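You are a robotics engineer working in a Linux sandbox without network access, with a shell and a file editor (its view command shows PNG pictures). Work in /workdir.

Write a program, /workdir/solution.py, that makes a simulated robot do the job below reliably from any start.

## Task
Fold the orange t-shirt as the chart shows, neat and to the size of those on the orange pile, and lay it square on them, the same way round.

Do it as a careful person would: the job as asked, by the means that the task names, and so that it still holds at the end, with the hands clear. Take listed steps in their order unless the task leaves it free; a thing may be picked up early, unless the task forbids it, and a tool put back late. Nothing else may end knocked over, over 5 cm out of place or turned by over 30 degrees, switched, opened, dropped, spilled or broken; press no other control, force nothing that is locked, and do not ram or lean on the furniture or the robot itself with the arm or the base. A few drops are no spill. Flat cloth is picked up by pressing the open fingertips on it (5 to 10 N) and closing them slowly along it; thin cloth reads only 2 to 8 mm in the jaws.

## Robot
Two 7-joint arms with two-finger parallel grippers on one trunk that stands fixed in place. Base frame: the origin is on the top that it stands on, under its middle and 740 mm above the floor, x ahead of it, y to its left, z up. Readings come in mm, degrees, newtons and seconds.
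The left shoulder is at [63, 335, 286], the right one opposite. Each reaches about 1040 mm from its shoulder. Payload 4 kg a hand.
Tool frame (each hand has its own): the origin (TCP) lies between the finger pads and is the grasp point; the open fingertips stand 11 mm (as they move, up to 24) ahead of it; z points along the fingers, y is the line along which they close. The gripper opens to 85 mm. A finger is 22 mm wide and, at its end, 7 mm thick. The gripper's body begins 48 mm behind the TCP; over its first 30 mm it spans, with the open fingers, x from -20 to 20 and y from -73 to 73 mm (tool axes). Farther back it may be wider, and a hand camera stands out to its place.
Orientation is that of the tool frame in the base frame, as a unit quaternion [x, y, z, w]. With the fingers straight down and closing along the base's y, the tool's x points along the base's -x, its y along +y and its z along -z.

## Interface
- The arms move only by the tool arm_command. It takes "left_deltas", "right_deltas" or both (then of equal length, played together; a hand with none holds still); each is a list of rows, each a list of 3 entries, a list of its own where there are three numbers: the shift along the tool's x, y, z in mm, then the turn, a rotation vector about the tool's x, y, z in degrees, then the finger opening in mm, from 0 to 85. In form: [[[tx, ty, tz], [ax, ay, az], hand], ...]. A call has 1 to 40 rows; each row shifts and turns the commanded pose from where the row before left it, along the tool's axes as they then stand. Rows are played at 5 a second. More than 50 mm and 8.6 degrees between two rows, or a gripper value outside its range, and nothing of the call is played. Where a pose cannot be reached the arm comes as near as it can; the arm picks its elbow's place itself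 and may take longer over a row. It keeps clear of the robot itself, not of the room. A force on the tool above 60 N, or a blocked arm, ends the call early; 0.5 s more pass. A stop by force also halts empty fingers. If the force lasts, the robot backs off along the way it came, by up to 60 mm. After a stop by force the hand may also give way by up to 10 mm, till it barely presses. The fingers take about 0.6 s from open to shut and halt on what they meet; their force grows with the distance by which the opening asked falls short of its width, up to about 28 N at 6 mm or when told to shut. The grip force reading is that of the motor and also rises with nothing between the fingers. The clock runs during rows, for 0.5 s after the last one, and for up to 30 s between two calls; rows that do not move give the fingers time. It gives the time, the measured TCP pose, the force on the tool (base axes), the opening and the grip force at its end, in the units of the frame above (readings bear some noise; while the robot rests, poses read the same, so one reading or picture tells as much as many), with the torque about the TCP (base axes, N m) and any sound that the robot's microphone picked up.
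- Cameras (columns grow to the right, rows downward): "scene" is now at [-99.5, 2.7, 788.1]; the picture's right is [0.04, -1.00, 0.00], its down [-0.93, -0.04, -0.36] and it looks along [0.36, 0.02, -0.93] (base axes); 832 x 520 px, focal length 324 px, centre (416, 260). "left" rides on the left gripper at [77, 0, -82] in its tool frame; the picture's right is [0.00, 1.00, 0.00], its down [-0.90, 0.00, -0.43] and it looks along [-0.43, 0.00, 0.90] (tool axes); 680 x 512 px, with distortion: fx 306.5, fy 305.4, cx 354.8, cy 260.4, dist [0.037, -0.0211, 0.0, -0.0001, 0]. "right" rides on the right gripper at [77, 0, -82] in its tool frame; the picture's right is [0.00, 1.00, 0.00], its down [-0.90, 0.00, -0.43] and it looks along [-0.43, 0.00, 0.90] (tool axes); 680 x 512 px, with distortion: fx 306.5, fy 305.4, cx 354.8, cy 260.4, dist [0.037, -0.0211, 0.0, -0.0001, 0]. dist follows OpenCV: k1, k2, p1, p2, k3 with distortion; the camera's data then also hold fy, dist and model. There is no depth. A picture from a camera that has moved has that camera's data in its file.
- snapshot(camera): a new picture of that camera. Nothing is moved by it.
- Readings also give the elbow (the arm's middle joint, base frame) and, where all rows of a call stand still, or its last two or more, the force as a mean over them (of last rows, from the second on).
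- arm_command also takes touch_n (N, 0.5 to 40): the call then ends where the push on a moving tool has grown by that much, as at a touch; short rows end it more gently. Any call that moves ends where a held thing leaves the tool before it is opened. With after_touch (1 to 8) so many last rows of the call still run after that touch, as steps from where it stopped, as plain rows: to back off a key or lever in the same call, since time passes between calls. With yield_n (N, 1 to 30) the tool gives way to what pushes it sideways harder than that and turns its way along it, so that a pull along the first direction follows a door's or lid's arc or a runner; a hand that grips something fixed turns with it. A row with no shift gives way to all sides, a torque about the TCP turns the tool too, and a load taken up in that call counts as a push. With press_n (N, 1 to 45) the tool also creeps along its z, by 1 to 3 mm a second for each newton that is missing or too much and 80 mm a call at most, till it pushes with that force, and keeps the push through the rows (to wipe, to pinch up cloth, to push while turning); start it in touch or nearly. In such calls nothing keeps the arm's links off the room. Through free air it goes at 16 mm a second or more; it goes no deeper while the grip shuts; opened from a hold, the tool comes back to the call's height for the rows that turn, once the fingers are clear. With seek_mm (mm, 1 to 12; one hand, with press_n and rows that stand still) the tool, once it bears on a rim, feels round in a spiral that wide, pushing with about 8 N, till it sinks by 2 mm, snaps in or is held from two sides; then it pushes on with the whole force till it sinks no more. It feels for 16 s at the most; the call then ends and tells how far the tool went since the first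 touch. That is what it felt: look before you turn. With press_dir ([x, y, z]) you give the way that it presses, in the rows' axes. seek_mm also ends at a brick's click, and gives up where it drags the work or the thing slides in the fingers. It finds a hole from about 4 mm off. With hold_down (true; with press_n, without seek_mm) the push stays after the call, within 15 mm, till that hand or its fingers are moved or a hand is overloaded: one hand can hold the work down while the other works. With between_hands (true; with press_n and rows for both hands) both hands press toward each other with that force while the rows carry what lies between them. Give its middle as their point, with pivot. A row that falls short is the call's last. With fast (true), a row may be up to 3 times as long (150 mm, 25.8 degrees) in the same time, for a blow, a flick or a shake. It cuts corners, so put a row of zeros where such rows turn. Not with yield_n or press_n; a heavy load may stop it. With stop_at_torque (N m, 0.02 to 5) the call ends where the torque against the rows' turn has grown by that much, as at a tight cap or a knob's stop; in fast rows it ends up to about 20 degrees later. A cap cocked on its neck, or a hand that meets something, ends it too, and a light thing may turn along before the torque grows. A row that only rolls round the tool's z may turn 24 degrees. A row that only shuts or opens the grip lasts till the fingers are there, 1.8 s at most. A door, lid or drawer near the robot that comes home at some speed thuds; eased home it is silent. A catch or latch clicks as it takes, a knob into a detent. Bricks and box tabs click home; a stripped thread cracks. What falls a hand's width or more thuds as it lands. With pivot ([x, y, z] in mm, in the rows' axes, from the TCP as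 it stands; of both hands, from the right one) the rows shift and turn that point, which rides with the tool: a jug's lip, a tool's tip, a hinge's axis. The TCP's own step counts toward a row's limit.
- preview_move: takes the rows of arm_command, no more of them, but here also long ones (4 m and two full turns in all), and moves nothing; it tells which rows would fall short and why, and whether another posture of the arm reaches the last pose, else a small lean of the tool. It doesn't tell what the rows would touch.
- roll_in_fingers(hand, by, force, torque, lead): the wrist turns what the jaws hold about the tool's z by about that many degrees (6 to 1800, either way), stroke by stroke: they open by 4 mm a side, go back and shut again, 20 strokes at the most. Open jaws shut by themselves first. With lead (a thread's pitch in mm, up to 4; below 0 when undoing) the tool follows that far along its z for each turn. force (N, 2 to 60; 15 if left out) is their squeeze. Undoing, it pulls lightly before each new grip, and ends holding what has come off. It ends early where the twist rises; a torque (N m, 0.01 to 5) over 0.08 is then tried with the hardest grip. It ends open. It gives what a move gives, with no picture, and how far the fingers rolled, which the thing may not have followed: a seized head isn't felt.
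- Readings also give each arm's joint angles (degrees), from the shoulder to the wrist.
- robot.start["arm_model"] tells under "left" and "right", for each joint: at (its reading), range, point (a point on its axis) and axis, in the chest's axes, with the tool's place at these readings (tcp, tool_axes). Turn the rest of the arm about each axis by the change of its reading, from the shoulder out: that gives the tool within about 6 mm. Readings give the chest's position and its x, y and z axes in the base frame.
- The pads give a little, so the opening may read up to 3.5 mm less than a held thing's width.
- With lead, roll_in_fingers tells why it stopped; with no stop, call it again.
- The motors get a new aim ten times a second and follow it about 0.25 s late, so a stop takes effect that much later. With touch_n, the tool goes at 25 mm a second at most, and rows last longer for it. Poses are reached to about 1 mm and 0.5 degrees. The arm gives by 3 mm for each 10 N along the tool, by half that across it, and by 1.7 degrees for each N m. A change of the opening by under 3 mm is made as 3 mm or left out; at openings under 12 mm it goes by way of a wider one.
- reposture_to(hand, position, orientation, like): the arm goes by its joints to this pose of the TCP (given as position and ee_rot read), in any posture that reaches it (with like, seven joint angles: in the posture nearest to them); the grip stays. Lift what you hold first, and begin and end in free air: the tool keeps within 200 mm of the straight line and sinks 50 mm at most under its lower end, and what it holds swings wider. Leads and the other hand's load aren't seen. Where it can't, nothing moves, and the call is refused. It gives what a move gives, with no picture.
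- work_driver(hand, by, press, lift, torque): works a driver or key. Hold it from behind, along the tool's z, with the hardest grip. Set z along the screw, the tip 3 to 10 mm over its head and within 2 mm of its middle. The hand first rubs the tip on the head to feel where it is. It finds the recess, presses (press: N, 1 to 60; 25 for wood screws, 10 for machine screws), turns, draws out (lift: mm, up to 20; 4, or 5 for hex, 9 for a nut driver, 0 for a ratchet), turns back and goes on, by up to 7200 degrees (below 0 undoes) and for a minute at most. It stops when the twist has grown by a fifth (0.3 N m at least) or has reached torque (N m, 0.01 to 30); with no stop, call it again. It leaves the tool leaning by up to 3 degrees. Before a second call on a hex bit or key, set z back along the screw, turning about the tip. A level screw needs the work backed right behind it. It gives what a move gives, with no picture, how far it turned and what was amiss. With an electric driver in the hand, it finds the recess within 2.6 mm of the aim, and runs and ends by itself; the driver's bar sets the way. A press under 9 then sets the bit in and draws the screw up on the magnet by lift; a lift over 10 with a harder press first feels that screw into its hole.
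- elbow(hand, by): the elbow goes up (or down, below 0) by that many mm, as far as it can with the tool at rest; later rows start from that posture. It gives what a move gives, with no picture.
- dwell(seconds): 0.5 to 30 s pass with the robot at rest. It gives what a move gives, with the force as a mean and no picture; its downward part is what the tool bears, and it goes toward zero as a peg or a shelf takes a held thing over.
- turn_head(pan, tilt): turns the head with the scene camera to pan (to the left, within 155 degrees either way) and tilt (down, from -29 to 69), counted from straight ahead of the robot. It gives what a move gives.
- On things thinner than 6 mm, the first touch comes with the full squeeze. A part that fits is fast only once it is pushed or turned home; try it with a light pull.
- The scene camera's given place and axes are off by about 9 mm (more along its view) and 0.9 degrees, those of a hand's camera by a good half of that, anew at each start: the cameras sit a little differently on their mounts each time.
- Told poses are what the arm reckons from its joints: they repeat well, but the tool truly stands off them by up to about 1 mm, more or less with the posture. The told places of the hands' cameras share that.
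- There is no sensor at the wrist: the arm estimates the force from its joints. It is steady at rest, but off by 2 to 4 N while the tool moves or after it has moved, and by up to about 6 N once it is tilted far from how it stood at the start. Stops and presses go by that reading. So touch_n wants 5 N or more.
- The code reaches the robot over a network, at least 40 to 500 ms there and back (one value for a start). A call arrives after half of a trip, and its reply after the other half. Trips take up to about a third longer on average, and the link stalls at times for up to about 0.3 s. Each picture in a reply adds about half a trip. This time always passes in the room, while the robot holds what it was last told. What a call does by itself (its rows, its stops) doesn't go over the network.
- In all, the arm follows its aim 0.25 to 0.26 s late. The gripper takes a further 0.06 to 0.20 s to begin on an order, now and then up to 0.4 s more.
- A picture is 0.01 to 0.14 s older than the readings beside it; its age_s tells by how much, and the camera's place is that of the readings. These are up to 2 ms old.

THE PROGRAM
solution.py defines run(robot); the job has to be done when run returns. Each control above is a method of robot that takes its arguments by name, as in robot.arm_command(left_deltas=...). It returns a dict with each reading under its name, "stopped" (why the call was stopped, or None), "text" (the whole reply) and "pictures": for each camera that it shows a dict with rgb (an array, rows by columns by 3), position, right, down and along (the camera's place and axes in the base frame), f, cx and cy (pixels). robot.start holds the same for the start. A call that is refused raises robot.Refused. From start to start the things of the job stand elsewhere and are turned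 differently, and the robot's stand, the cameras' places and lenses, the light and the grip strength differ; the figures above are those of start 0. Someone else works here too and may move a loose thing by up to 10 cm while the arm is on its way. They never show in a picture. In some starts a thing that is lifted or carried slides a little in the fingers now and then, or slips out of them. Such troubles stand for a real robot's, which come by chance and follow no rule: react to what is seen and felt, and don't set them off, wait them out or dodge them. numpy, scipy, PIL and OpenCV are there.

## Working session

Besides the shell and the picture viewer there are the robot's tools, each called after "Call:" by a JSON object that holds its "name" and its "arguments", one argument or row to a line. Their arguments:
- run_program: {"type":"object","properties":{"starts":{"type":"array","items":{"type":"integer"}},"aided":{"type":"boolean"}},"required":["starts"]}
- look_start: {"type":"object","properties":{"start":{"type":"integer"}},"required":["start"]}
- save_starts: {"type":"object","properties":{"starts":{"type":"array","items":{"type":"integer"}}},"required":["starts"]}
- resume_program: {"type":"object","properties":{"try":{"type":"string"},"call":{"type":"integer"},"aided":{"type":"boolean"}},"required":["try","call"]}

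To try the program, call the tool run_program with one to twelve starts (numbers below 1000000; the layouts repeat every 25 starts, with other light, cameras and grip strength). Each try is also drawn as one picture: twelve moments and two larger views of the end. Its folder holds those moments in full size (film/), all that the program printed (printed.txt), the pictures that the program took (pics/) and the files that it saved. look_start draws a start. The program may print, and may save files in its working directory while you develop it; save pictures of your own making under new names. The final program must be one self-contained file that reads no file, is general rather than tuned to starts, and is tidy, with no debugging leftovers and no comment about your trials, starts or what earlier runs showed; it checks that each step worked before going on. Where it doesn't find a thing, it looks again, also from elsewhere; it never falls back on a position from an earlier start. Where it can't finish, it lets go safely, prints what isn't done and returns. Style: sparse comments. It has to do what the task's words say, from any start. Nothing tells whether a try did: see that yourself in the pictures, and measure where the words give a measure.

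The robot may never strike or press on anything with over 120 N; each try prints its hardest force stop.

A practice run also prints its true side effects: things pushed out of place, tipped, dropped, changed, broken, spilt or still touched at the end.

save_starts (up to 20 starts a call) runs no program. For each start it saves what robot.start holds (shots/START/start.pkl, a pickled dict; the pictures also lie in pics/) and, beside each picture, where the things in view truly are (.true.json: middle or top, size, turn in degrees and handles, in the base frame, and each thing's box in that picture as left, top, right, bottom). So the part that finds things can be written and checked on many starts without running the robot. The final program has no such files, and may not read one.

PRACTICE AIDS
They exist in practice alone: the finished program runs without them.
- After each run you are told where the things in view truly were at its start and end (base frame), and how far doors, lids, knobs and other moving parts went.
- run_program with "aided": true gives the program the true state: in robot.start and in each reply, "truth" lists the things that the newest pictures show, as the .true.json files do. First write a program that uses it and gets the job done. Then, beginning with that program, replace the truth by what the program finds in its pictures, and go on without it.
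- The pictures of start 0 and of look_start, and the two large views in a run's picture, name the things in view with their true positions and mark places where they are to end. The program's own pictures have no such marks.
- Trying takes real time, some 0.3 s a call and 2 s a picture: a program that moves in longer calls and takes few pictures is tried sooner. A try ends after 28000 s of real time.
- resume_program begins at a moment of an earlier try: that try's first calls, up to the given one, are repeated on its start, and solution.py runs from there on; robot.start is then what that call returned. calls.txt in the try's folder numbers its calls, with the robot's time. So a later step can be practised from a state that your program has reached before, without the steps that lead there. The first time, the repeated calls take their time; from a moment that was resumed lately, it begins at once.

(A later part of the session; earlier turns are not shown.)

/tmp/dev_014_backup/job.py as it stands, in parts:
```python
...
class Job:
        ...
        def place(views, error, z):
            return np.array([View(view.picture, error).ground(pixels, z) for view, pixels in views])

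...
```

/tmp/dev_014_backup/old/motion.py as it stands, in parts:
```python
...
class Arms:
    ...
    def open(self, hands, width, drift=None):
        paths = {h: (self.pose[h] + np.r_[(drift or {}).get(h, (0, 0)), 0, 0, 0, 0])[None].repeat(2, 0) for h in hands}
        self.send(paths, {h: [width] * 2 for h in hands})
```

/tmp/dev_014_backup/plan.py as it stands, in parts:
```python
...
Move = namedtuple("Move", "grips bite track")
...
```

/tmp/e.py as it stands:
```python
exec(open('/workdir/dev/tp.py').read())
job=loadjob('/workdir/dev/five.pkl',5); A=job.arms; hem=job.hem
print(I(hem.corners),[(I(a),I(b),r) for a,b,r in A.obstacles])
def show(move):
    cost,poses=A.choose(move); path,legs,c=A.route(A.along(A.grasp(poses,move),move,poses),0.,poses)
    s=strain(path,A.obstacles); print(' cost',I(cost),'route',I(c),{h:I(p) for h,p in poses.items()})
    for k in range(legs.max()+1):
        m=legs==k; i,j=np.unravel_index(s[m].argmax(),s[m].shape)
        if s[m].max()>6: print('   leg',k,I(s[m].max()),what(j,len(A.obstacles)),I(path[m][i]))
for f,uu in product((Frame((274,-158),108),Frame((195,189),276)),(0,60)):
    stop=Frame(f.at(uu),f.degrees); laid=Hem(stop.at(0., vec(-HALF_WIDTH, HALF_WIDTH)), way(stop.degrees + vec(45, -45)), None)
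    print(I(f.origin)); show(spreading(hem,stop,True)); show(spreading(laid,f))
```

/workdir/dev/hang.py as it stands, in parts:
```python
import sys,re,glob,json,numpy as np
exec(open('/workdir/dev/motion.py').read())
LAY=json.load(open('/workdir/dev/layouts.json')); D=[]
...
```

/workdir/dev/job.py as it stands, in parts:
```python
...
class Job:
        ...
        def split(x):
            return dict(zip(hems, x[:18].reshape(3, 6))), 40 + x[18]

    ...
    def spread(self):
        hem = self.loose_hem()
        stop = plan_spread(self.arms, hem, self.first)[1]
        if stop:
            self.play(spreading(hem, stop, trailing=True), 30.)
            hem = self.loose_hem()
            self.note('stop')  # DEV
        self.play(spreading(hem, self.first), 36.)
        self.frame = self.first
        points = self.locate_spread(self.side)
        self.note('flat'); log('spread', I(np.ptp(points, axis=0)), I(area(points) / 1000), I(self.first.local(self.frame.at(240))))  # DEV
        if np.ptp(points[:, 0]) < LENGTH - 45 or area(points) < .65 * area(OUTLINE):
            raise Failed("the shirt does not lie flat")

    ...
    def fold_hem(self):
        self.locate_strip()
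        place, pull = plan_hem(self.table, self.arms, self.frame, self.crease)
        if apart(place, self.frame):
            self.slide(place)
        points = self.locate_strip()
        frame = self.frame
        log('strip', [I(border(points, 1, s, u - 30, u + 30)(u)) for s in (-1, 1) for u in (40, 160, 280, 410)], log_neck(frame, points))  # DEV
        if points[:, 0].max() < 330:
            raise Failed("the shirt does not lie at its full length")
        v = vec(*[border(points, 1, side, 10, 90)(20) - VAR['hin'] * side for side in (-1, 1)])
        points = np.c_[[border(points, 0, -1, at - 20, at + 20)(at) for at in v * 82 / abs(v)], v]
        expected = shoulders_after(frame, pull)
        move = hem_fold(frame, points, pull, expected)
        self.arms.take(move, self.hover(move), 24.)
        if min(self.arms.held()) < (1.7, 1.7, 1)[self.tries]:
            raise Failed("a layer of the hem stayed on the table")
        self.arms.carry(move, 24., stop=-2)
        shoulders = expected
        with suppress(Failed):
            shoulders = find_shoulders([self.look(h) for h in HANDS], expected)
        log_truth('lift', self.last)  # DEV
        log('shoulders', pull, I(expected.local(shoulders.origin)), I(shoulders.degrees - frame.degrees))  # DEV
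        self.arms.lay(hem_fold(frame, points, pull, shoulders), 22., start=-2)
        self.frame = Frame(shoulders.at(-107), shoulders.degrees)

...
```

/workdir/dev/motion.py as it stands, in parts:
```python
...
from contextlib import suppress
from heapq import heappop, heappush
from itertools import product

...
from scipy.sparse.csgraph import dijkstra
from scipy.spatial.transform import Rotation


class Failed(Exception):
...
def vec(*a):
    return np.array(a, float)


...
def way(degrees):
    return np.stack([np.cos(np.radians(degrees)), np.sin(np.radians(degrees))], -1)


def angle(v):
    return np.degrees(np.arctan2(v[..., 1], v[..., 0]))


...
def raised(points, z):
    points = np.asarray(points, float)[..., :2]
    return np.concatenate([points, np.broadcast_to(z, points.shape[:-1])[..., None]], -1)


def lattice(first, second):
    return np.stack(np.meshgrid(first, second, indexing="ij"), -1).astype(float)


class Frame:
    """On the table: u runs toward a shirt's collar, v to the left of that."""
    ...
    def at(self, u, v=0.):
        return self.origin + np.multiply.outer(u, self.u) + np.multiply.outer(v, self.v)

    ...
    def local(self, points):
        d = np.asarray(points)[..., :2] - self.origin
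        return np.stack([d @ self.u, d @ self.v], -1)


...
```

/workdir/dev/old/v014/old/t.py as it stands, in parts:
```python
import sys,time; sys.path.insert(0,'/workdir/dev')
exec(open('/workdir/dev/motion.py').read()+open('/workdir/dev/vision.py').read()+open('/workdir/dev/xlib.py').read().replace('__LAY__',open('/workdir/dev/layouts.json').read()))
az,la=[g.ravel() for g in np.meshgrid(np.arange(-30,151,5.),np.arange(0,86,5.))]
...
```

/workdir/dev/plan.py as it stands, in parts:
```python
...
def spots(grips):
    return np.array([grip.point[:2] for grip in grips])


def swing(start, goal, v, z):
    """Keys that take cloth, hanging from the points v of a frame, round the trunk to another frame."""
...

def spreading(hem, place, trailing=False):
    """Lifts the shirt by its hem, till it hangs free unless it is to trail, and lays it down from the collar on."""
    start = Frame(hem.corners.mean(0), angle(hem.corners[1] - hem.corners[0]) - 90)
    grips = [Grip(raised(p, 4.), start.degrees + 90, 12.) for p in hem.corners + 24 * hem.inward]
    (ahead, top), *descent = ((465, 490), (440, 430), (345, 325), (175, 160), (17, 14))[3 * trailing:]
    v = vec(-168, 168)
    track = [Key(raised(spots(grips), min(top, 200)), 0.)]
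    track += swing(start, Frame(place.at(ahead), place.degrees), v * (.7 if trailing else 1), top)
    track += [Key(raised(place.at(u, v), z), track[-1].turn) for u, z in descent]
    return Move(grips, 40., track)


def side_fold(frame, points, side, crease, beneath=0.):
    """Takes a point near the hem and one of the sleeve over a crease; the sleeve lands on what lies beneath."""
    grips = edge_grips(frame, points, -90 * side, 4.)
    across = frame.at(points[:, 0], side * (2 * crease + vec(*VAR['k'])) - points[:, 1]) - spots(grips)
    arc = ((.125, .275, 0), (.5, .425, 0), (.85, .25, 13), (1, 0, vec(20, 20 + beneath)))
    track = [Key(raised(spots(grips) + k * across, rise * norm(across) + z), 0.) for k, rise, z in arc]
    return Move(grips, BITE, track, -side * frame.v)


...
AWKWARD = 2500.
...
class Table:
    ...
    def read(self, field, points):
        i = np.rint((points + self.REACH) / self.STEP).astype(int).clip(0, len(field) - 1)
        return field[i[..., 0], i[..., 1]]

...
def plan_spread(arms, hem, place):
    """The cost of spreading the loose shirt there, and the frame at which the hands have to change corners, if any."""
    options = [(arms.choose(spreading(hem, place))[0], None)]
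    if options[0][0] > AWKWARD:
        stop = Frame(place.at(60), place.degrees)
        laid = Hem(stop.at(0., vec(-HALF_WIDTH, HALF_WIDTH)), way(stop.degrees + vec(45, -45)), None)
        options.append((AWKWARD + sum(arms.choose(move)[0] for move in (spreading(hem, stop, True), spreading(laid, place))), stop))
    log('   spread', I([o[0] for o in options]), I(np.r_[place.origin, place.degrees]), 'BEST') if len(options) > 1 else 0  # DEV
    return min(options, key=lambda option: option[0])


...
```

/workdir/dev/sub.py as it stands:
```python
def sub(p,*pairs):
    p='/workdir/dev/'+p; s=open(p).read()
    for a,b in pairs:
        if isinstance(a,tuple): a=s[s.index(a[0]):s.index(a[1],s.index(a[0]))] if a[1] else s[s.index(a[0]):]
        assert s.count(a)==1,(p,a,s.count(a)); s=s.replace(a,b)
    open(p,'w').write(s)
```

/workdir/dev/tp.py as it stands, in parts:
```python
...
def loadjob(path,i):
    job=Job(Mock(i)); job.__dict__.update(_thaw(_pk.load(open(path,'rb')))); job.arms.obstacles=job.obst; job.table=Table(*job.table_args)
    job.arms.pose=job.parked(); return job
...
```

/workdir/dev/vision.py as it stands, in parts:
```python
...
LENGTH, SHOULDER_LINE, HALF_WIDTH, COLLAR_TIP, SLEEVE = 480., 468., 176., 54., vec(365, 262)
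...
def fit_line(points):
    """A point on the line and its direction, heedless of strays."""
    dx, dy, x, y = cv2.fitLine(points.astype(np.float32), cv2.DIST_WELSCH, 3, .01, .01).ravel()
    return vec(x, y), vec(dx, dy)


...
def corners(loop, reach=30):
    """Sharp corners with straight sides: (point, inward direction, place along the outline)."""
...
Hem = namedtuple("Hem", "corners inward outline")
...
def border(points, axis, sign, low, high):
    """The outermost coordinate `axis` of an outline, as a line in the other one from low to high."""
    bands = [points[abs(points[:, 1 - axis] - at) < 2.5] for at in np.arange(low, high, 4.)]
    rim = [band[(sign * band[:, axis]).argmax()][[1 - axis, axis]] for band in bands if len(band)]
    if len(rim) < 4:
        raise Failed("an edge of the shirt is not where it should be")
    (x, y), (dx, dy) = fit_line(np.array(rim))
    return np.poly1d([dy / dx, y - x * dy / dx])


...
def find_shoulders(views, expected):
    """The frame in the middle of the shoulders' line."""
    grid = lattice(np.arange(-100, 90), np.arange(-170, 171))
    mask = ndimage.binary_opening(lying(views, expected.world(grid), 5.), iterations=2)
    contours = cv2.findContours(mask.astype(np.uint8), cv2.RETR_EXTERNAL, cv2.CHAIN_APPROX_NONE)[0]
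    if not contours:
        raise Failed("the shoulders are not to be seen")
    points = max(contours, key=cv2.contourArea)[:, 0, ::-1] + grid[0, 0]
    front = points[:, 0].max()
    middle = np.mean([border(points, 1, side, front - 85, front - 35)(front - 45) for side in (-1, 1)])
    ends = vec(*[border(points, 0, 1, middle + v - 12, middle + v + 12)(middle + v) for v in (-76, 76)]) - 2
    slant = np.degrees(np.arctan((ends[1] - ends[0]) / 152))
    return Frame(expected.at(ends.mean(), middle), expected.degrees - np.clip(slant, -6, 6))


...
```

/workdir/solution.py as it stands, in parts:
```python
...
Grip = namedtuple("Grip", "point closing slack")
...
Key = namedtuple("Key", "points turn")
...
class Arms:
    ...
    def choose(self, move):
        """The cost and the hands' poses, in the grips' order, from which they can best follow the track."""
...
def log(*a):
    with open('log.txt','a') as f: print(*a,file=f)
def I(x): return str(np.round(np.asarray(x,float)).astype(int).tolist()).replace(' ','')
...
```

View /workdir/pics/t.png

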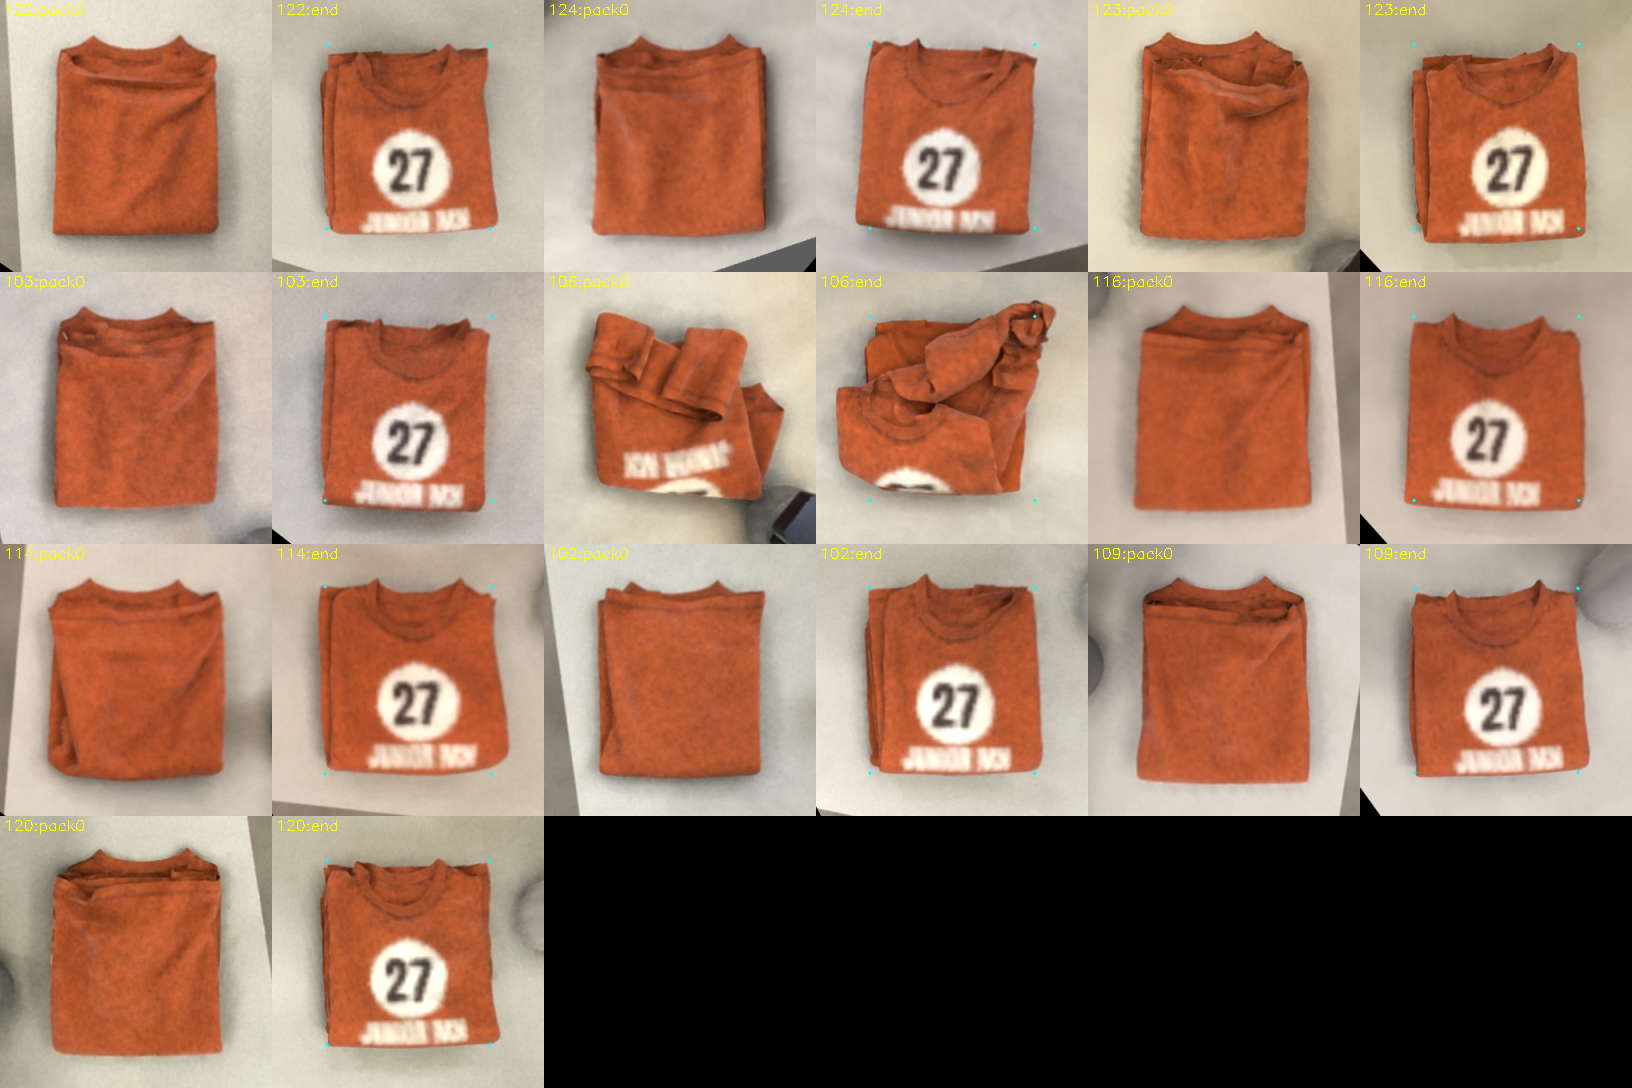

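```bash
cd /workdir; grep -A22 "^strip" runs/026_start106/log.txt | cut -c1-150; ls runs/026_start106/pics | grep png | tr '\n' ' '; echo; ls runs/026_start105/pics | grep png | tr '\n' ' '; grep -A40 "STEP spread" runs/026_start105/log.txt | cut -c1-160 | head -30;  grep -h "^survey\|   spread" runs/026_start105/log.txt runs/026_start130/log.txt | cut -c1-400
```

```text
strip ['-92', '-95', '-93', '-96', '91', '95', '95', '95'] neck [484,0]
take 238 {'right': '[104,35,9,380,-16,-14]', 'left': '[206,141,9,200,-16,-14]'}
t=326.0 r=2168  | l [289,305,270,202,-8,-7] e1/0 F[0,0,-1] w37.8 | r [236,-215,269,271,-9,-8] e2/0 F[-1,1,-1] w37.4
t=329.6 r=2171  | l [205,141,59,200,-16,-15] e1/0 F[-1,0,0] w37.8 | r [106,35,59,380,-16,-15] e2/0 F[-1,1,0] w37.4
   elbow left [69,46] 1.3 [11,25,-17,139,-29,27,-19]
   elbow right [201,65] 2.1 [61,41,-19,101,0,58,123]
   moved 0
t=335.1 r=2183  | l [205,141,11,200,-16,-14] e0/0 F[0,-3,2] w37.8 | r [104,35,10,380,-16,-14] e1/0 F[0,0,2] w37.4
t=337.7 r=2205  | r [112,21,8,380,-16,-14] e2/0 F[-2,2,8] w2.3 | l [213,125,8,200,-16,-14] e2/1 F[0,1,6] w2.0
t=339.4 r=2222  | l [179,188,28,200,-19,-8] e3/1 F[1,-2,-2] w2.0 | r [55,115,25,380,-15,-10] e6/0 F[0,0,0] w2.3
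t=343.9 r=2258  | l [279,15,156,200,-12,6] e2/0 F[-1,-3,-2] w2.0 | r [156,-55,159,380,-9,3] e1/0 F[-2,1,-1] w2.3
shoulders 120.0 [0,0] 0
t=346.7 r=2280  | l [322,-59,29,200,-7,13] e1/0 F[-1,-2,-2] w2.0 | r [198,-131,30,378,-2,2] e1/0 F[-1,0,0] w2.3
t=347.7 r=2288  | l [327,-67,20,200,-7,13] e0/0 F[-2,0,-2] w25.4 | r [203,-139,24,378,-3,0] e0/0 F[-1,3,-1] w24.6
t=349.2 r=2296  | l [347,-104,19,200,-7,13] e1/0 F[-2,-1,-3] w25.4 | r [225,-175,25,376,-2,-2] e1/0 F[-1,1,1] w24.6
STEP bring_round() at 349.2
t=353.1 r=2300  | l [364,181,271,203,-4,7] e1/0 F[0,-3,-2] w25.4 | r [300,-322,271,268,-1,-1] e1/0 F[-1,1,-1] w24.6
t=356.8 r=2303  | l [382,478,330,204,0,0] e2/1 F[0,-2,-3] w25.4 | r [381,-478,330,155,0,0] e1/0 F[-1,0,-1] w24.6
t=363.3 r=2310  | l [382,478,330,204,0,0] e1/0 F[0,0,-2] w25.4 | r [317,-217,379,201,0,0] e1/0 F[0,1,1] w85.0
t=365.0 r=2312  | l [380,479,330,205,0,0] e0/0 F[0,-2,-1] w25.4 | r [264,0,321,238,0,0] e1/0 F[-1,1,0] w85.0
   elbow right [64,24] 1.8 [45,11,-16,88,3,82,-3]
folded [199,-27] -50 [210,225]
plan 71 prior 32 rough 72 ['80', '5'] 34 s [239,-50,10] 1  BEST
000_left.png 000_right.png 000_scene.png 008_scene.png 010_right.png 013_right.png 015_right.png 019_right.png 022_right.png 025_left.png 028_left.png 032_left.png 039_scene.png 046_scene.png 064_scene.png 065_scene.png 078_scene.png 092_scene.png 093_scene.png 100_scene.png 112_scene.png 113_scene.png 118_scene.png 133_scene.png 134_scene.png 135_scene.png 139_scene.png 144_scene.png 145_scene.png 150_scene.png 155_left.png 156_right.png 165_scene.png 169_right.png 174_scene.png 181_right.png 184_right.png 187_scene.png 190_right.png 195_scene.png 199_left.png 200_right.png 207_right.png 210_right.png 212_scene.png 216_right.png 222_scene.png 226_left.png 227_right.png 235_right.png 238_right.png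 240_scene.png 243_right.png 249_scene.png 253_left.png 254_right.png 265_right.png 268_right.png 271_right.png 
000_left.png 000_right.png 000_scene.png 006_scene.png 008_left.png 011_left.png 019_left.png 021_left.png 024_left.png 031_right.png 033_right.png 036_right.png 043_scene.png 052_scene.png 070_scene.png 071_scene.png 072_scene.png STEP spread() at 61.8
t=95.4 r=501  | l [381,478,330,205,0,0] e1/0 F[0,1,-2] w85.3 | r [292,-234,383,176,0,0] e3/1 F[0,-1,0] w85.3
t=97.6 r=506  | l [380,478,330,205,0,0] e1/0 F[0,-1,-1] w85.3 | r [379,-480,330,155,0,0] e2/0 F[1,-2,-1] w85.3
   elbow right [63,60] 1.2 [35,10,72,94,-9,83,12]
   spread [70784,6400] [235,159,264] BEST
take 2394 {'right': '[170,-15,4,385,0,0]', 'left': '[60,241,11,205,36,17]'}
   detour 4
   plan strain 22 row 32/32 L roll at [60,241,61,203,35,19,170,-15,54,385,0,0]
t=124.5 r=565  | l [265,392,290,203,8,12] e0/0 F[0,-1,1] w40.9 | r [303,-311,290,238,0,0] e1/0 F[-1,-1,-1] w40.3
t=127.7 r=571  | l [175,277,188,200,12,29] e1/0 F[1,-1,0] w40.9 | r [227,-141,196,322,0,0] e1/0 F[1,-1,-1] w40.3
   elbow left [251,37] 3.2 [-49,-4,-119,136,20,66,-101]
t=133.8 r=582  | l [60,241,61,203,35,19] e1/0 F[0,0,0] w40.9 | r [169,-15,54,385,0,0] e1/0 F[0,-1,-1] w40.3
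   elbow left [134,41] 2.1 [-40,-36,-166,140,12,42,-160]
   elbow right [106,36] 2.0 [61,27,-12,125,11,29,123]
   moved 0
   plan strain 25 row 2/2 L roll at [60,241,12,203,35,19,170,-15,5,385,0,0]
t=139.8 r=600  | l [60,241,12,203,35,19] e1/0 F[1,-1,0] w40.3 | r [171,-15,5,385,0,0] e1/0 F[0,0,0] w40.3
t=144.7 r=724  | r [171,-12,3,385,0,0] e3/1 F[0,0,8] w2.9 | l [62,243,10,203,35,19] e3/0 F[0,-4,7] w2.9
   plan strain 13 row 1/7 L roll at [62,243,21,205,30,23,171,-13,15,385,0,0]
t=148.3 r=840  | l [60,241,157,205,24,25] e3/1 F[-2,-1,-1] w2.9 | r [170,-16,156,384,0,0] e4/1 F[1,-1,-1] w2.3
   elbow left [64,24] 2.0 [-57,-13,-170,135,10,66,-145]
   plan strain 13 row 25/29 R ball/cap (0, 5) at [360,-20,87,84,2,2,77,18,88,264,-24,-14]
t=155.1 r=1026  | l [356,58,159,129,10,11] e1/0 F[1,-1,-2] w2.9 | r [172,-78,160,309,-1,-1] e1/0 F[0,-2,-1] w2.3
   elbow left [68,39] 1.6 [-118,-23,-165,105,11,54,-3]
t=160.3 r=1124  | l [391,57,13,84,0,0] e2/0 F[-4,-1,-1] w2.9 | r [63,101,14,264,-11,-7] e3/0 F[3,-1,-1] w2.3
t=162.5 r=1167  | r [60,100,14,264,-11,-7] e3/0 F[0,-1,-2] w36.5 | l [391,58,14,84,0,0] e1/0 F[0,0,-2] w35.7
t=165.4 r=1197  | l [380,235,250,138,6,1] e2/0 F[1,0,-1] w35.7 | r [198,-147,248,218,-6,-4] e2/0 F[1,0,0] w36.5
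t=168.8 r=1204  | l [379,478,331,208,2,0] e1/0 F[1,0,-1] w35.7 | r [379,-477,330,155,0,0] e2/0 F[0,-1,0] w36.5
   elbow left [111,88] 1.4 [-148,-12,-107,92,-13,82,15]
RETRY spread the hem's corners are not to be seen
survey hand left [-1.1, -1.1, 3.8, -0.0, 0.1, -0.2] [2.8, 3.7, 5.1, -0.2, 0.3, 0.3] scene [-0.8, 0.4, -11.0, -0.2, -0.1, 0.4] top 34.5 pile [152,523] 11.5 [234,209] [-39,5] edge -81 0.1 clutter [[493,222],[526,123],[596,-73],[561,25],[672,-381],[621,-359]] 5
   spread [64464,7745] [205,169,276] BEST
   spread [64464,7745] [205,169,276] BEST
   spread [64464,7745] [205,169,276] BEST
   spread [64464,7745] [205,169,276] BEST
   spread [68825,6392] [235,159,264] BEST
   spread [47608,6311] [195,209,276] BEST
   spread [47608,6311] [195,209,276] BEST
   spread [68825,6392] [235,159,264] BEST
   spread [68825,6392] [235,159,264] BEST
   spread [68825,6392] [235,159,264] BEST
   spread [70784,6400] [235,159,264] BEST
survey hand left [2.8, 2.8, -3.4, -0.2, -0.0, -0.0] [3.2, -3.4, -1.0, 0.3, 0.3, 0.0] scene [-1.2, 2.2, -12.1, -0.4, -0.3, 0.1] top 36.0 pile [153,523] 11.5 [231,207] [-40,5] edge -82 -0.1 clutter [[495,221],[529,123],[572,-338],[674,-395],[601,-74],[564,24],[625,-371]] 6
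   spread [33191,5731] [195,239,276] BEST
   spread [47554,6312] [195,209,276] BEST
   spread [66705,7746] [205,169,276] BEST
   spread [47554,6312] [195,209,276] BEST
   spread [42664,5905] [195,219,276] BEST
   spread [62156,6377] [235,159,264] BEST
   spread [62156,6377] [235,159,264] BEST
   spread [62156,6377] [235,159,264] BEST
   spread [47554,6312] [195,209,276] BEST
   spread [62156,6377] [235,159,264] BEST
   spread [33203,5729] [195,239,276] BEST
```

```bash
cd /workdir; python3 - <<'E'
import cv2,numpy as np
R=lambda f,crop=None:cv2.imread('runs/'+f)
a=[R('026_start106/pics/155_left.png'),R('026_start106/pics/156_right.png')]
v=R('026_start106/o_votes.png'); vv=np.zeros((512,341,3),np.uint8); vv[:v.shape[0]]=v
m=R('026_start106/o_moved.png')[100:420,100:441]; vv[192:]=m
row1=np.hstack(a+[vv])
b=[R('026_start105/pics/070_scene.png'),R('026_start130/pics/'+sorted(f for f in __import__('os').listdir('runs/026_start130/pics') if f.endswith('scene.png'))[-1])]
row2=np.hstack([cv2.resize(x[100:400,150:575],None,fx=2,fy=2,interpolation=cv2.INTER_CUBIC) for x in b]); row2=np.pad(row2,((0,0),(0,row1.shape[1]-row2.shape[1]),(0,0)))
cv2.imwrite('pics/s.png',np.vstack([row1,row2]))
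E
```

```text
(no output)
```

View /workdir/pics/s.png

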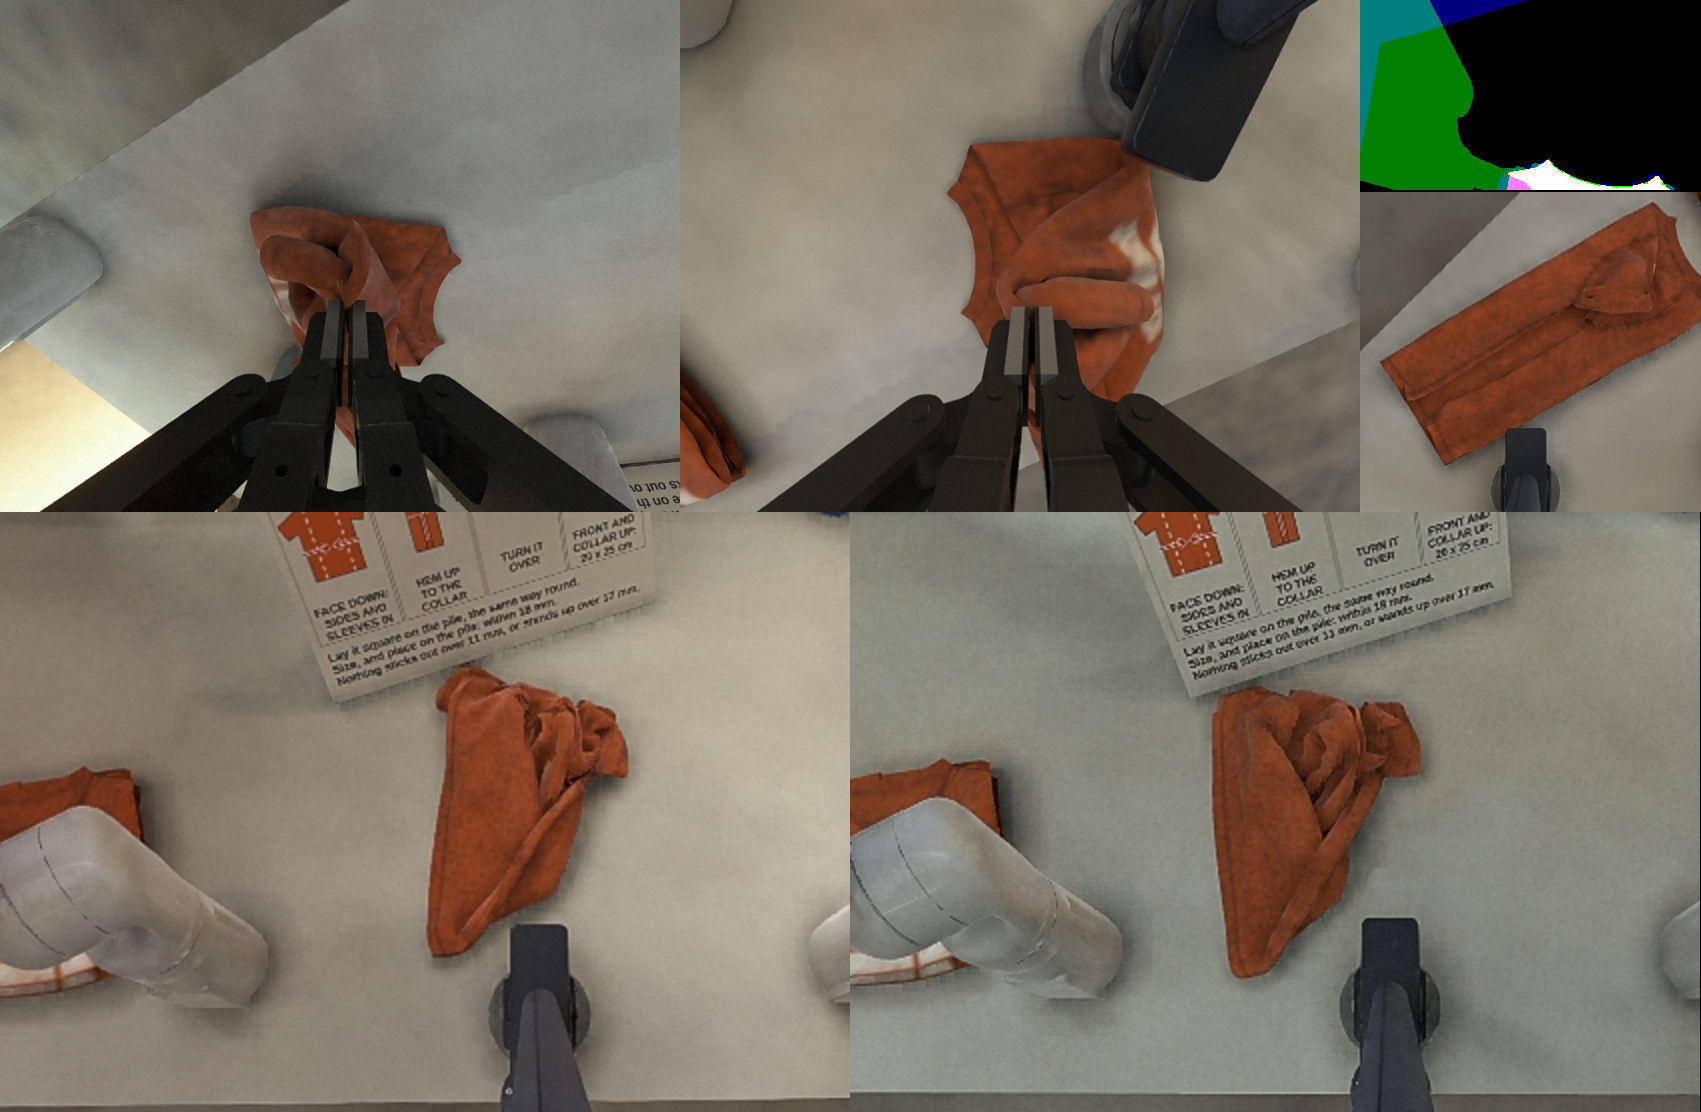

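```bash
cd /workdir; cp solution.py /tmp/old.py; python3 - <<'E'
exec(open('/workdir/dev/sub.py').read())
sub('vision.py',('''    (x, y), (dx, dy) = fit_line(np.array(rim))
    return np.poly1d([dy / dx, y - x * dy / dx])
''','''    x, y = np.transpose(rim)
    return np.poly1d(tuple(siegelslopes(y, x)))
'''),('grid = lattice(np.arange(-100, 90), np.arange(-170, 171))','grid = lattice(np.arange(-130, 90), np.arange(-170, 171))'))
sub('motion.py',('from heapq import heappop, heappush\n',''),('from scipy.spatial.transform import Rotation\n','from scipy.spatial.transform import Rotation\nfrom scipy.stats import siegelslopes\n'))
sub('job.py',("        points = np.c_[[border(points, 0, -1, at - 20, at + 20)(at) for at in v * 82 / abs(v)], v]\n",
"        points = np.c_[np.clip([border(points, 0, -1, .85 * at - 22, .85 * at + 22)(at) for at in v], -15, 25), v]\n        log('hem', I(points))  # DEV\n"),
('spreading(hem, stop, trailing=True), 30.)','spreading(hem, stop, partly=True), 36.)'))
sub('plan.py',(('def spreading(','def side_fold('),'''def spreading(hem, place, partly=False):
    """Lifts the shirt by its hem till it hangs free, and lays it down from the collar on; partly: with that end heaped."""
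    start = Frame(hem.corners.mean(0), angle(hem.corners[1] - hem.corners[0]) - 90)
    grips = [Grip(raised(p, 4.), start.degrees + 90, 12.) for p in hem.corners + 24 * hem.inward]
    v = vec(-168, 168)
    ahead, width, descent = (310, .75, [(310, 330)]) if partly else (465, 1, [(440, 430), (345, 325)])
    track = [Key(raised(spots(grips), 200.), 0.), *swing(start, Frame(place.at(ahead), place.degrees), width * v, 490.)]
    track += [Key(raised(place.at(u, v), z), track[-1].turn) for u, z in (*descent, (175, 160), (17, 14))]
    return Move(grips, 40., track)


'''),
(('        stop = Frame(place.at(60)','    log('),'''        for stop in (Frame(place.at(u), place.degrees) for u in (0, 50)):
            laid = Hem(stop.at(0., vec(-HALF_WIDTH, HALF_WIDTH)), way(stop.degrees + vec(45, -45)), None)
            options.append((AWKWARD + arms.choose(spreading(hem, stop, True))[0] + arms.choose(spreading(laid, place))[0], stop))
'''))
E
python3 dev/build.py; cat > /tmp/b.py <<'E'
import glob,re,cv2,numpy as np
new={};old={}; import os; os.chdir('/tmp'); exec(open('/workdir/solution.py').read(),new); exec(open('/tmp/old.py').read(),old); I=new['I']
for d in sorted(glob.glob('/workdir/runs/02[456]_start*')):
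    f=d+'/o_moved.png'
    if not os.path.exists(f): continue
    L=open(d+'/log.txt').read(); m=re.findall(r'plan 14\d.* s \[(.*?)\]',L)
    if not m: continue
    x,y,a=map(float,m[-1].split(','))
    b=cv2.imread(f).astype(float); k=((b[...,2]-b[...,1])/(b[...,2]+b[...,1]+12)>.22).astype(np.uint8)
    c=max(cv2.findContours(k,cv2.RETR_EXTERNAL,cv2.CHAIN_APPROX_NONE)[0],key=lambda c:cv2.pointPolygonTest(c,((400-y-240*np.sin(np.radians(a)))/1.5,(600-x-240*np.cos(np.radians(a)))/1.5),True))[:,0]
    loop=new['evenly'](np.c_[600-1.5*c[:,1],400-1.5*c[:,0]]); o=[]
    for e in (old,new):
        fr=e['find_strip'](loop,e['Frame']((x,y),a),(-1,1),103); P=fr.local(loop); B=e['border']
        v=np.array([B(P,1,s,10,90)(20)-20*s for s in (-1,1)])
        u=[B(P,0,-1,at-20,at+20)(at) for at in v*82/abs(v)] if e is old else [B(P,0,-1,.85*at-22,.85*at+22)(at) for at in v]
        o+=[I(fr.origin),'%.1f'%fr.degrees,I(v),I(u),'|']
    print(d[14:],*o)
E
python3 /tmp/b.py; python3 - <<'E'
import re
s=open('/tmp/e.py').read()
s=s.replace("job=loadjob('/workdir/dev/five.pkl',5)","job=loadjob('/workdir/runs/026_start105/state_spread().pkl',5)").replace("(Frame((274,-158),108),Frame((195,189),276)),(0,60)","(Frame((235,159),264),Frame((195,239),276),Frame((274,-158),108)),(0,50)")
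open('/tmp/e.py','w').write(s)
E
python3 /tmp/e.py
```

```text
024_start11 [208,161] -89.4 [-75,80] [-9,-1] | [208,160] -89.3 [-75,81] [-2,-2] |
024_start13 [293,205] -86.2 [-18,61] [32,28] | [292,204] -85.9 [-59,63] [23,-19] |
024_start16 [410,-225] 126.6 [-85,82] [1,-12] | [411,-224] 126.8 [-84,82] [1,-12] |
024_start2 [225,155] -84.3 [-76,73] [-13,2] | [224,156] -84.2 [-75,73] [-4,0] |
024_start20 [213,153] -86.6 [-79,77] [2,-2] | [213,153] -86.6 [-80,77] [2,-2] |
024_start23 [90,196] -51.7 [-67,89] [22,-1] | [90,196] -51.6 [-67,88] [3,-3] |
024_start3 [90,194] -54.2 [-86,80] [2,-5] | [90,193] -54.1 [-86,81] [2,-5] |
024_start4 [276,-133] 88.3 [-77,73] [2,-2] | [276,-133] 88.4 [-77,74] [1,-2] |
024_start6 [119,177] -56.7 [-80,79] [3,-3] | [119,177] -56.6 [-80,80] [2,-4] |
024_start8 [386,-255] 120.4 [-84,83] [1,-6] | [385,-256] 120.2 [-85,83] [1,-6] |
024_start9 [181,166] -83.2 [-80,81] [-1,3] | [181,166] -83.1 [-80,82] [-1,3] |
025_start0 [203,156] -86.3 [-78,72] [0,5] | [202,156] -85.9 [-77,74] [0,-2] |
025_start1 [469,-211] 132.7 [-78,81] [0,-6] | [469,-210] 132.7 [-79,81] [-1,-6] |
025_start10 [299,205] -105.1 [-83,78] [0,-3] | [299,205] -105.2 [-83,77] [0,-2] |
025_start12 [299,207] -108.0 [-81,78] [0,-3] | [299,207] -108.0 [-81,78] [0,-3] |
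025_start13 [292,186] -94.9 [-77,77] [-22,-6] | [292,185] -94.8 [-77,77] [2,-8] |
025_start15 [295,217] -104.9 [-84,87] [-2,-1] | [295,217] -104.8 [-84,87] [-3,-1] |
025_start17 [529,-219] 168.3 [-91,75] [-2,-6] | [529,-218] 168.6 [-90,76] [-4,-9] |
025_start18 [293,218] -105.4 [-80,83] [-2,-2] | [293,217] -105.4 [-80,83] [-3,-3] |
025_start19 [219,191] -85.7 [-86,89] [-1,-2] | [218,191] -85.3 [-85,90] [-3,-2] |
025_start21 [285,170] -93.4 [-81,82] [-4,-3] | [285,169] -93.4 [-80,82] [-5,-4] |
025_start23 [92,196] -55.7 [-83,34] [10,96] | [96,200] -56.6 [-89,29] [13,-4] |
025_start7 [273,178] -90.7 [-84,80] [-2,1] | [273,178] -90.7 [-83,79] [-2,1] |
026_start102 [295,185] -95.3 [-77,72] [0,16] | [295,185] -95.4 [-77,72] [-1,-3] |
026_start103 [127,165] -57.9 [-76,77] [3,1] | [127,165] -57.7 [-76,77] [1,1] |
026_start106 [120,171] -60.1 [-71,70] [23,34] | [119,170] -60.0 [-71,71] [2,-3] |
026_start109 [249,-217] 98.8 [-78,79] [-8,0] | [250,-216] 99.2 [-76,80] [-3,0] |
026_start114 [205,205] -86.4 [-85,89] [-5,3] | [204,205] -86.2 [-85,90] [-5,3] |
026_start116 [434,-199] 131.2 [-80,79] [-2,-6] | [434,-199] 131.4 [-79,79] [-2,-7] |
026_start120 [186,-216] 82.9 [-88,75] [3,-3] | [186,-216] 82.9 [-88,76] [3,-4] |
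026_start122 [292,185] -94.4 [-78,77] [-2,0] | [292,185] -94.3 [-78,76] [-3,0] |
026_start123 [90,187] -55.0 [-82,75] [0,-3] | [90,187] -55.1 [-82,75] [0,-3] |
026_start124 [535,-232] 165.7 [-81,85] [-5,-8] | [534,-232] 165.7 [-81,84] [-6,-8] |
[[173,-38],[38,257]] [('[493,222,0]', '[493,222,270]', 62), ('[526,123,0]', '[526,123,270]', 62), ('[596,-73,0]', '[596,-73,270]', 62), ('[561,25,0]', '[561,25,270]', 62), ('[672,-381,0]', '[672,-381,270]', 62)]
[235,159]
 cost 2418 route 919 {'right': '[170,-15,4,385,0,0]', 'left': '[60,241,11,205,36,17]'}
   leg 0 34 L roll [60,241,11,205,36,17,170,-15,4,385,0,0]
   leg 1 7 L bend [204,227,490,205,10,-1,300,-5,490,385,4,5]
 cost 1242 route 1045 {'left': '[76,169,7,84,2,16]', 'right': '[391,125,4,84,0,0]'}
   leg 1 9 L bend [156,187,490,84,5,-6,489,141,490,84,17,18]
[235,159]
 cost 10017 route 7398 {'right': '[170,-15,4,385,0,0]', 'left': '[60,241,11,205,36,17]'}
   leg 0 34 L roll [60,241,11,205,36,17,170,-15,4,385,0,0]
   leg 1 7 L bend [204,227,490,205,10,-1,300,-5,490,385,4,5]
   leg 4 10 R bend [360,-78,490,114,20,1,127,-173,490,294,3,7]
   leg 5 23 R bend [322,-221,490,84,22,-12,72,-185,490,264,1,4]
   leg 8 18 R ball/cap (np.int64(0), np.int64(5)) [386,-12,87,84,3,-2,53,32,87,264,-18,-20]
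 cost 1375 route 570 {'left': '[73,117,6,252,2,8]', 'right': '[386,76,4,264,0,0]'}
   leg 0 18 L roll [73,117,6,252,2,8,386,76,4,264,0,0]
[195,239]
 cost 2378 route 879 {'right': '[170,-15,4,385,0,0]', 'left': '[60,241,11,205,36,17]'}
   leg 0 34 L roll [60,241,11,205,36,17,170,-15,4,385,0,0]
   leg 1 7 L bend [204,227,490,205,10,-1,300,-5,490,385,4,5]
 cost 2548 route 2279 {'left': '[38,215,9,96,-3,28]', 'right': '[355,239,4,96,0,0]'}
   leg 1 13 L bend [192,231,490,96,5,-5,527,257,490,96,24,30]
   leg 2 7 L bend [170,192,490,96,5,-7,505,218,490,96,21,26]
[195,239]
 cost 2442 route 945 {'right': '[170,-15,4,385,0,0]', 'left': '[60,241,11,205,36,17]'}
   leg 0 34 L roll [60,241,11,205,36,17,170,-15,4,385,0,0]
   leg 1 8 L bend [204,227,490,205,11,-1,300,-5,490,385,4,5]
 cost 1006 route 873 {'left': '[41,166,7,108,-5,15]', 'right': '[360,189,4,96,0,0]'}
   leg 5 9 pair (np.int64(4), np.int64(14)) [73,-231,490,109,-6,-18,411,-206,490,96,17,10]
[274,-158]
 cost 3233 route 1317 {'left': '[170,-15,4,205,0,0]', 'right': '[61,244,8,217,16,12]'}
   leg 0 29 R ball/cap (np.int64(4), np.int64(0)) [170,-15,4,205,0,0,61,244,8,217,16,12]
 cost 2145 route 1687 {'left': '[420,-93,4,108,0,0]', 'right': '[121,-201,8,288,7,-23]'}
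   leg 1 19 R bend [481,-106,490,108,15,-14,165,-219,490,288,4,3]
[274,-158]
 cost 3031 route 1114 {'left': '[170,-15,4,205,0,0]', 'right': '[61,244,8,217,16,12]'}
   leg 0 29 R ball/cap (np.int64(4), np.int64(0)) [170,-15,4,205,0,0,61,244,8,217,16,12]
 cost 792 route 658 {'left': '[405,-45,4,288,0,0]', 'right': '[103,-154,7,276,2,-16]'}
   leg 1 8 R bend [453,-59,490,288,10,-10,134,-173,490,276,4,7]
```

```bash
cd /workdir && ls dev runs | head -100 && wc -l dev/*.py solution.py
```

```text
dev:
arms.py
brief.sh
build.py
crease.py
devlog.py
dry.py
dry2.sh
e2.py
e3.py
e4.py
exp.py
fin.py
fitcol.py
five.pkl
fk.py
foot.py
grid.py
grips.py
hang.py
job.py
layouts.json
loc.py
mkexp.sh
mock.py
mont.py
motion.py
old
orth.py
plan.py
probe.py
refus.py
sides.py
sub.py
sweep.py
tp.py
tplan.py
util.py
var.txt
vision.py

runs:
002_start1
004_start1
005_start0
006_start2
006_start8
007_start2
008_start13
008_start2
008_start21
008_start27
009_start0
009_start10
009_start12
009_start13
009_start2
009_start4
009_start7
009_start9
010_start10
010_start12
010_start13
010_start15
010_start18
010_start2
010_start21
010_start22
010_start27
010_start29
010_start4
010_start7
011_start2
012_start0
012_start10
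012_start11
012_start12
012_start13
012_start14
012_start18
012_start2
012_start20
012_start4
012_start7
012_start9
013_start10
013_start12
013_start13
013_start2
013_start4
013_start7
014_start0
014_start1
014_start13
014_start16
014_start17
014_start2
014_start20
014_start3
014_start4
   410 dev/arms.py
    13 dev/build.py
    18 dev/crease.py
    86 dev/devlog.py
    59 dev/dry.py
    50 dev/e2.py
    20 dev/e3.py
    20 dev/e4.py
    53 dev/exp.py
    13 dev/fin.py
    19 dev/fitcol.py
    23 dev/fk.py
    37 dev/foot.py
    18 dev/grid.py
    15 dev/grips.py
    13 dev/hang.py
   373 dev/job.py
    14 dev/loc.py
    33 dev/mock.py
    11 dev/mont.py
   167 dev/motion.py
    14 dev/orth.py
   271 dev/plan.py
    33 dev/probe.py
    13 dev/refus.py
    19 dev/sides.py
     6 dev/sub.py
    18 dev/sweep.py
    15 dev/tp.py
    28 dev/tplan.py
    21 dev/util.py
   269 dev/vision.py
  1576 solution.py
  3748 total
```

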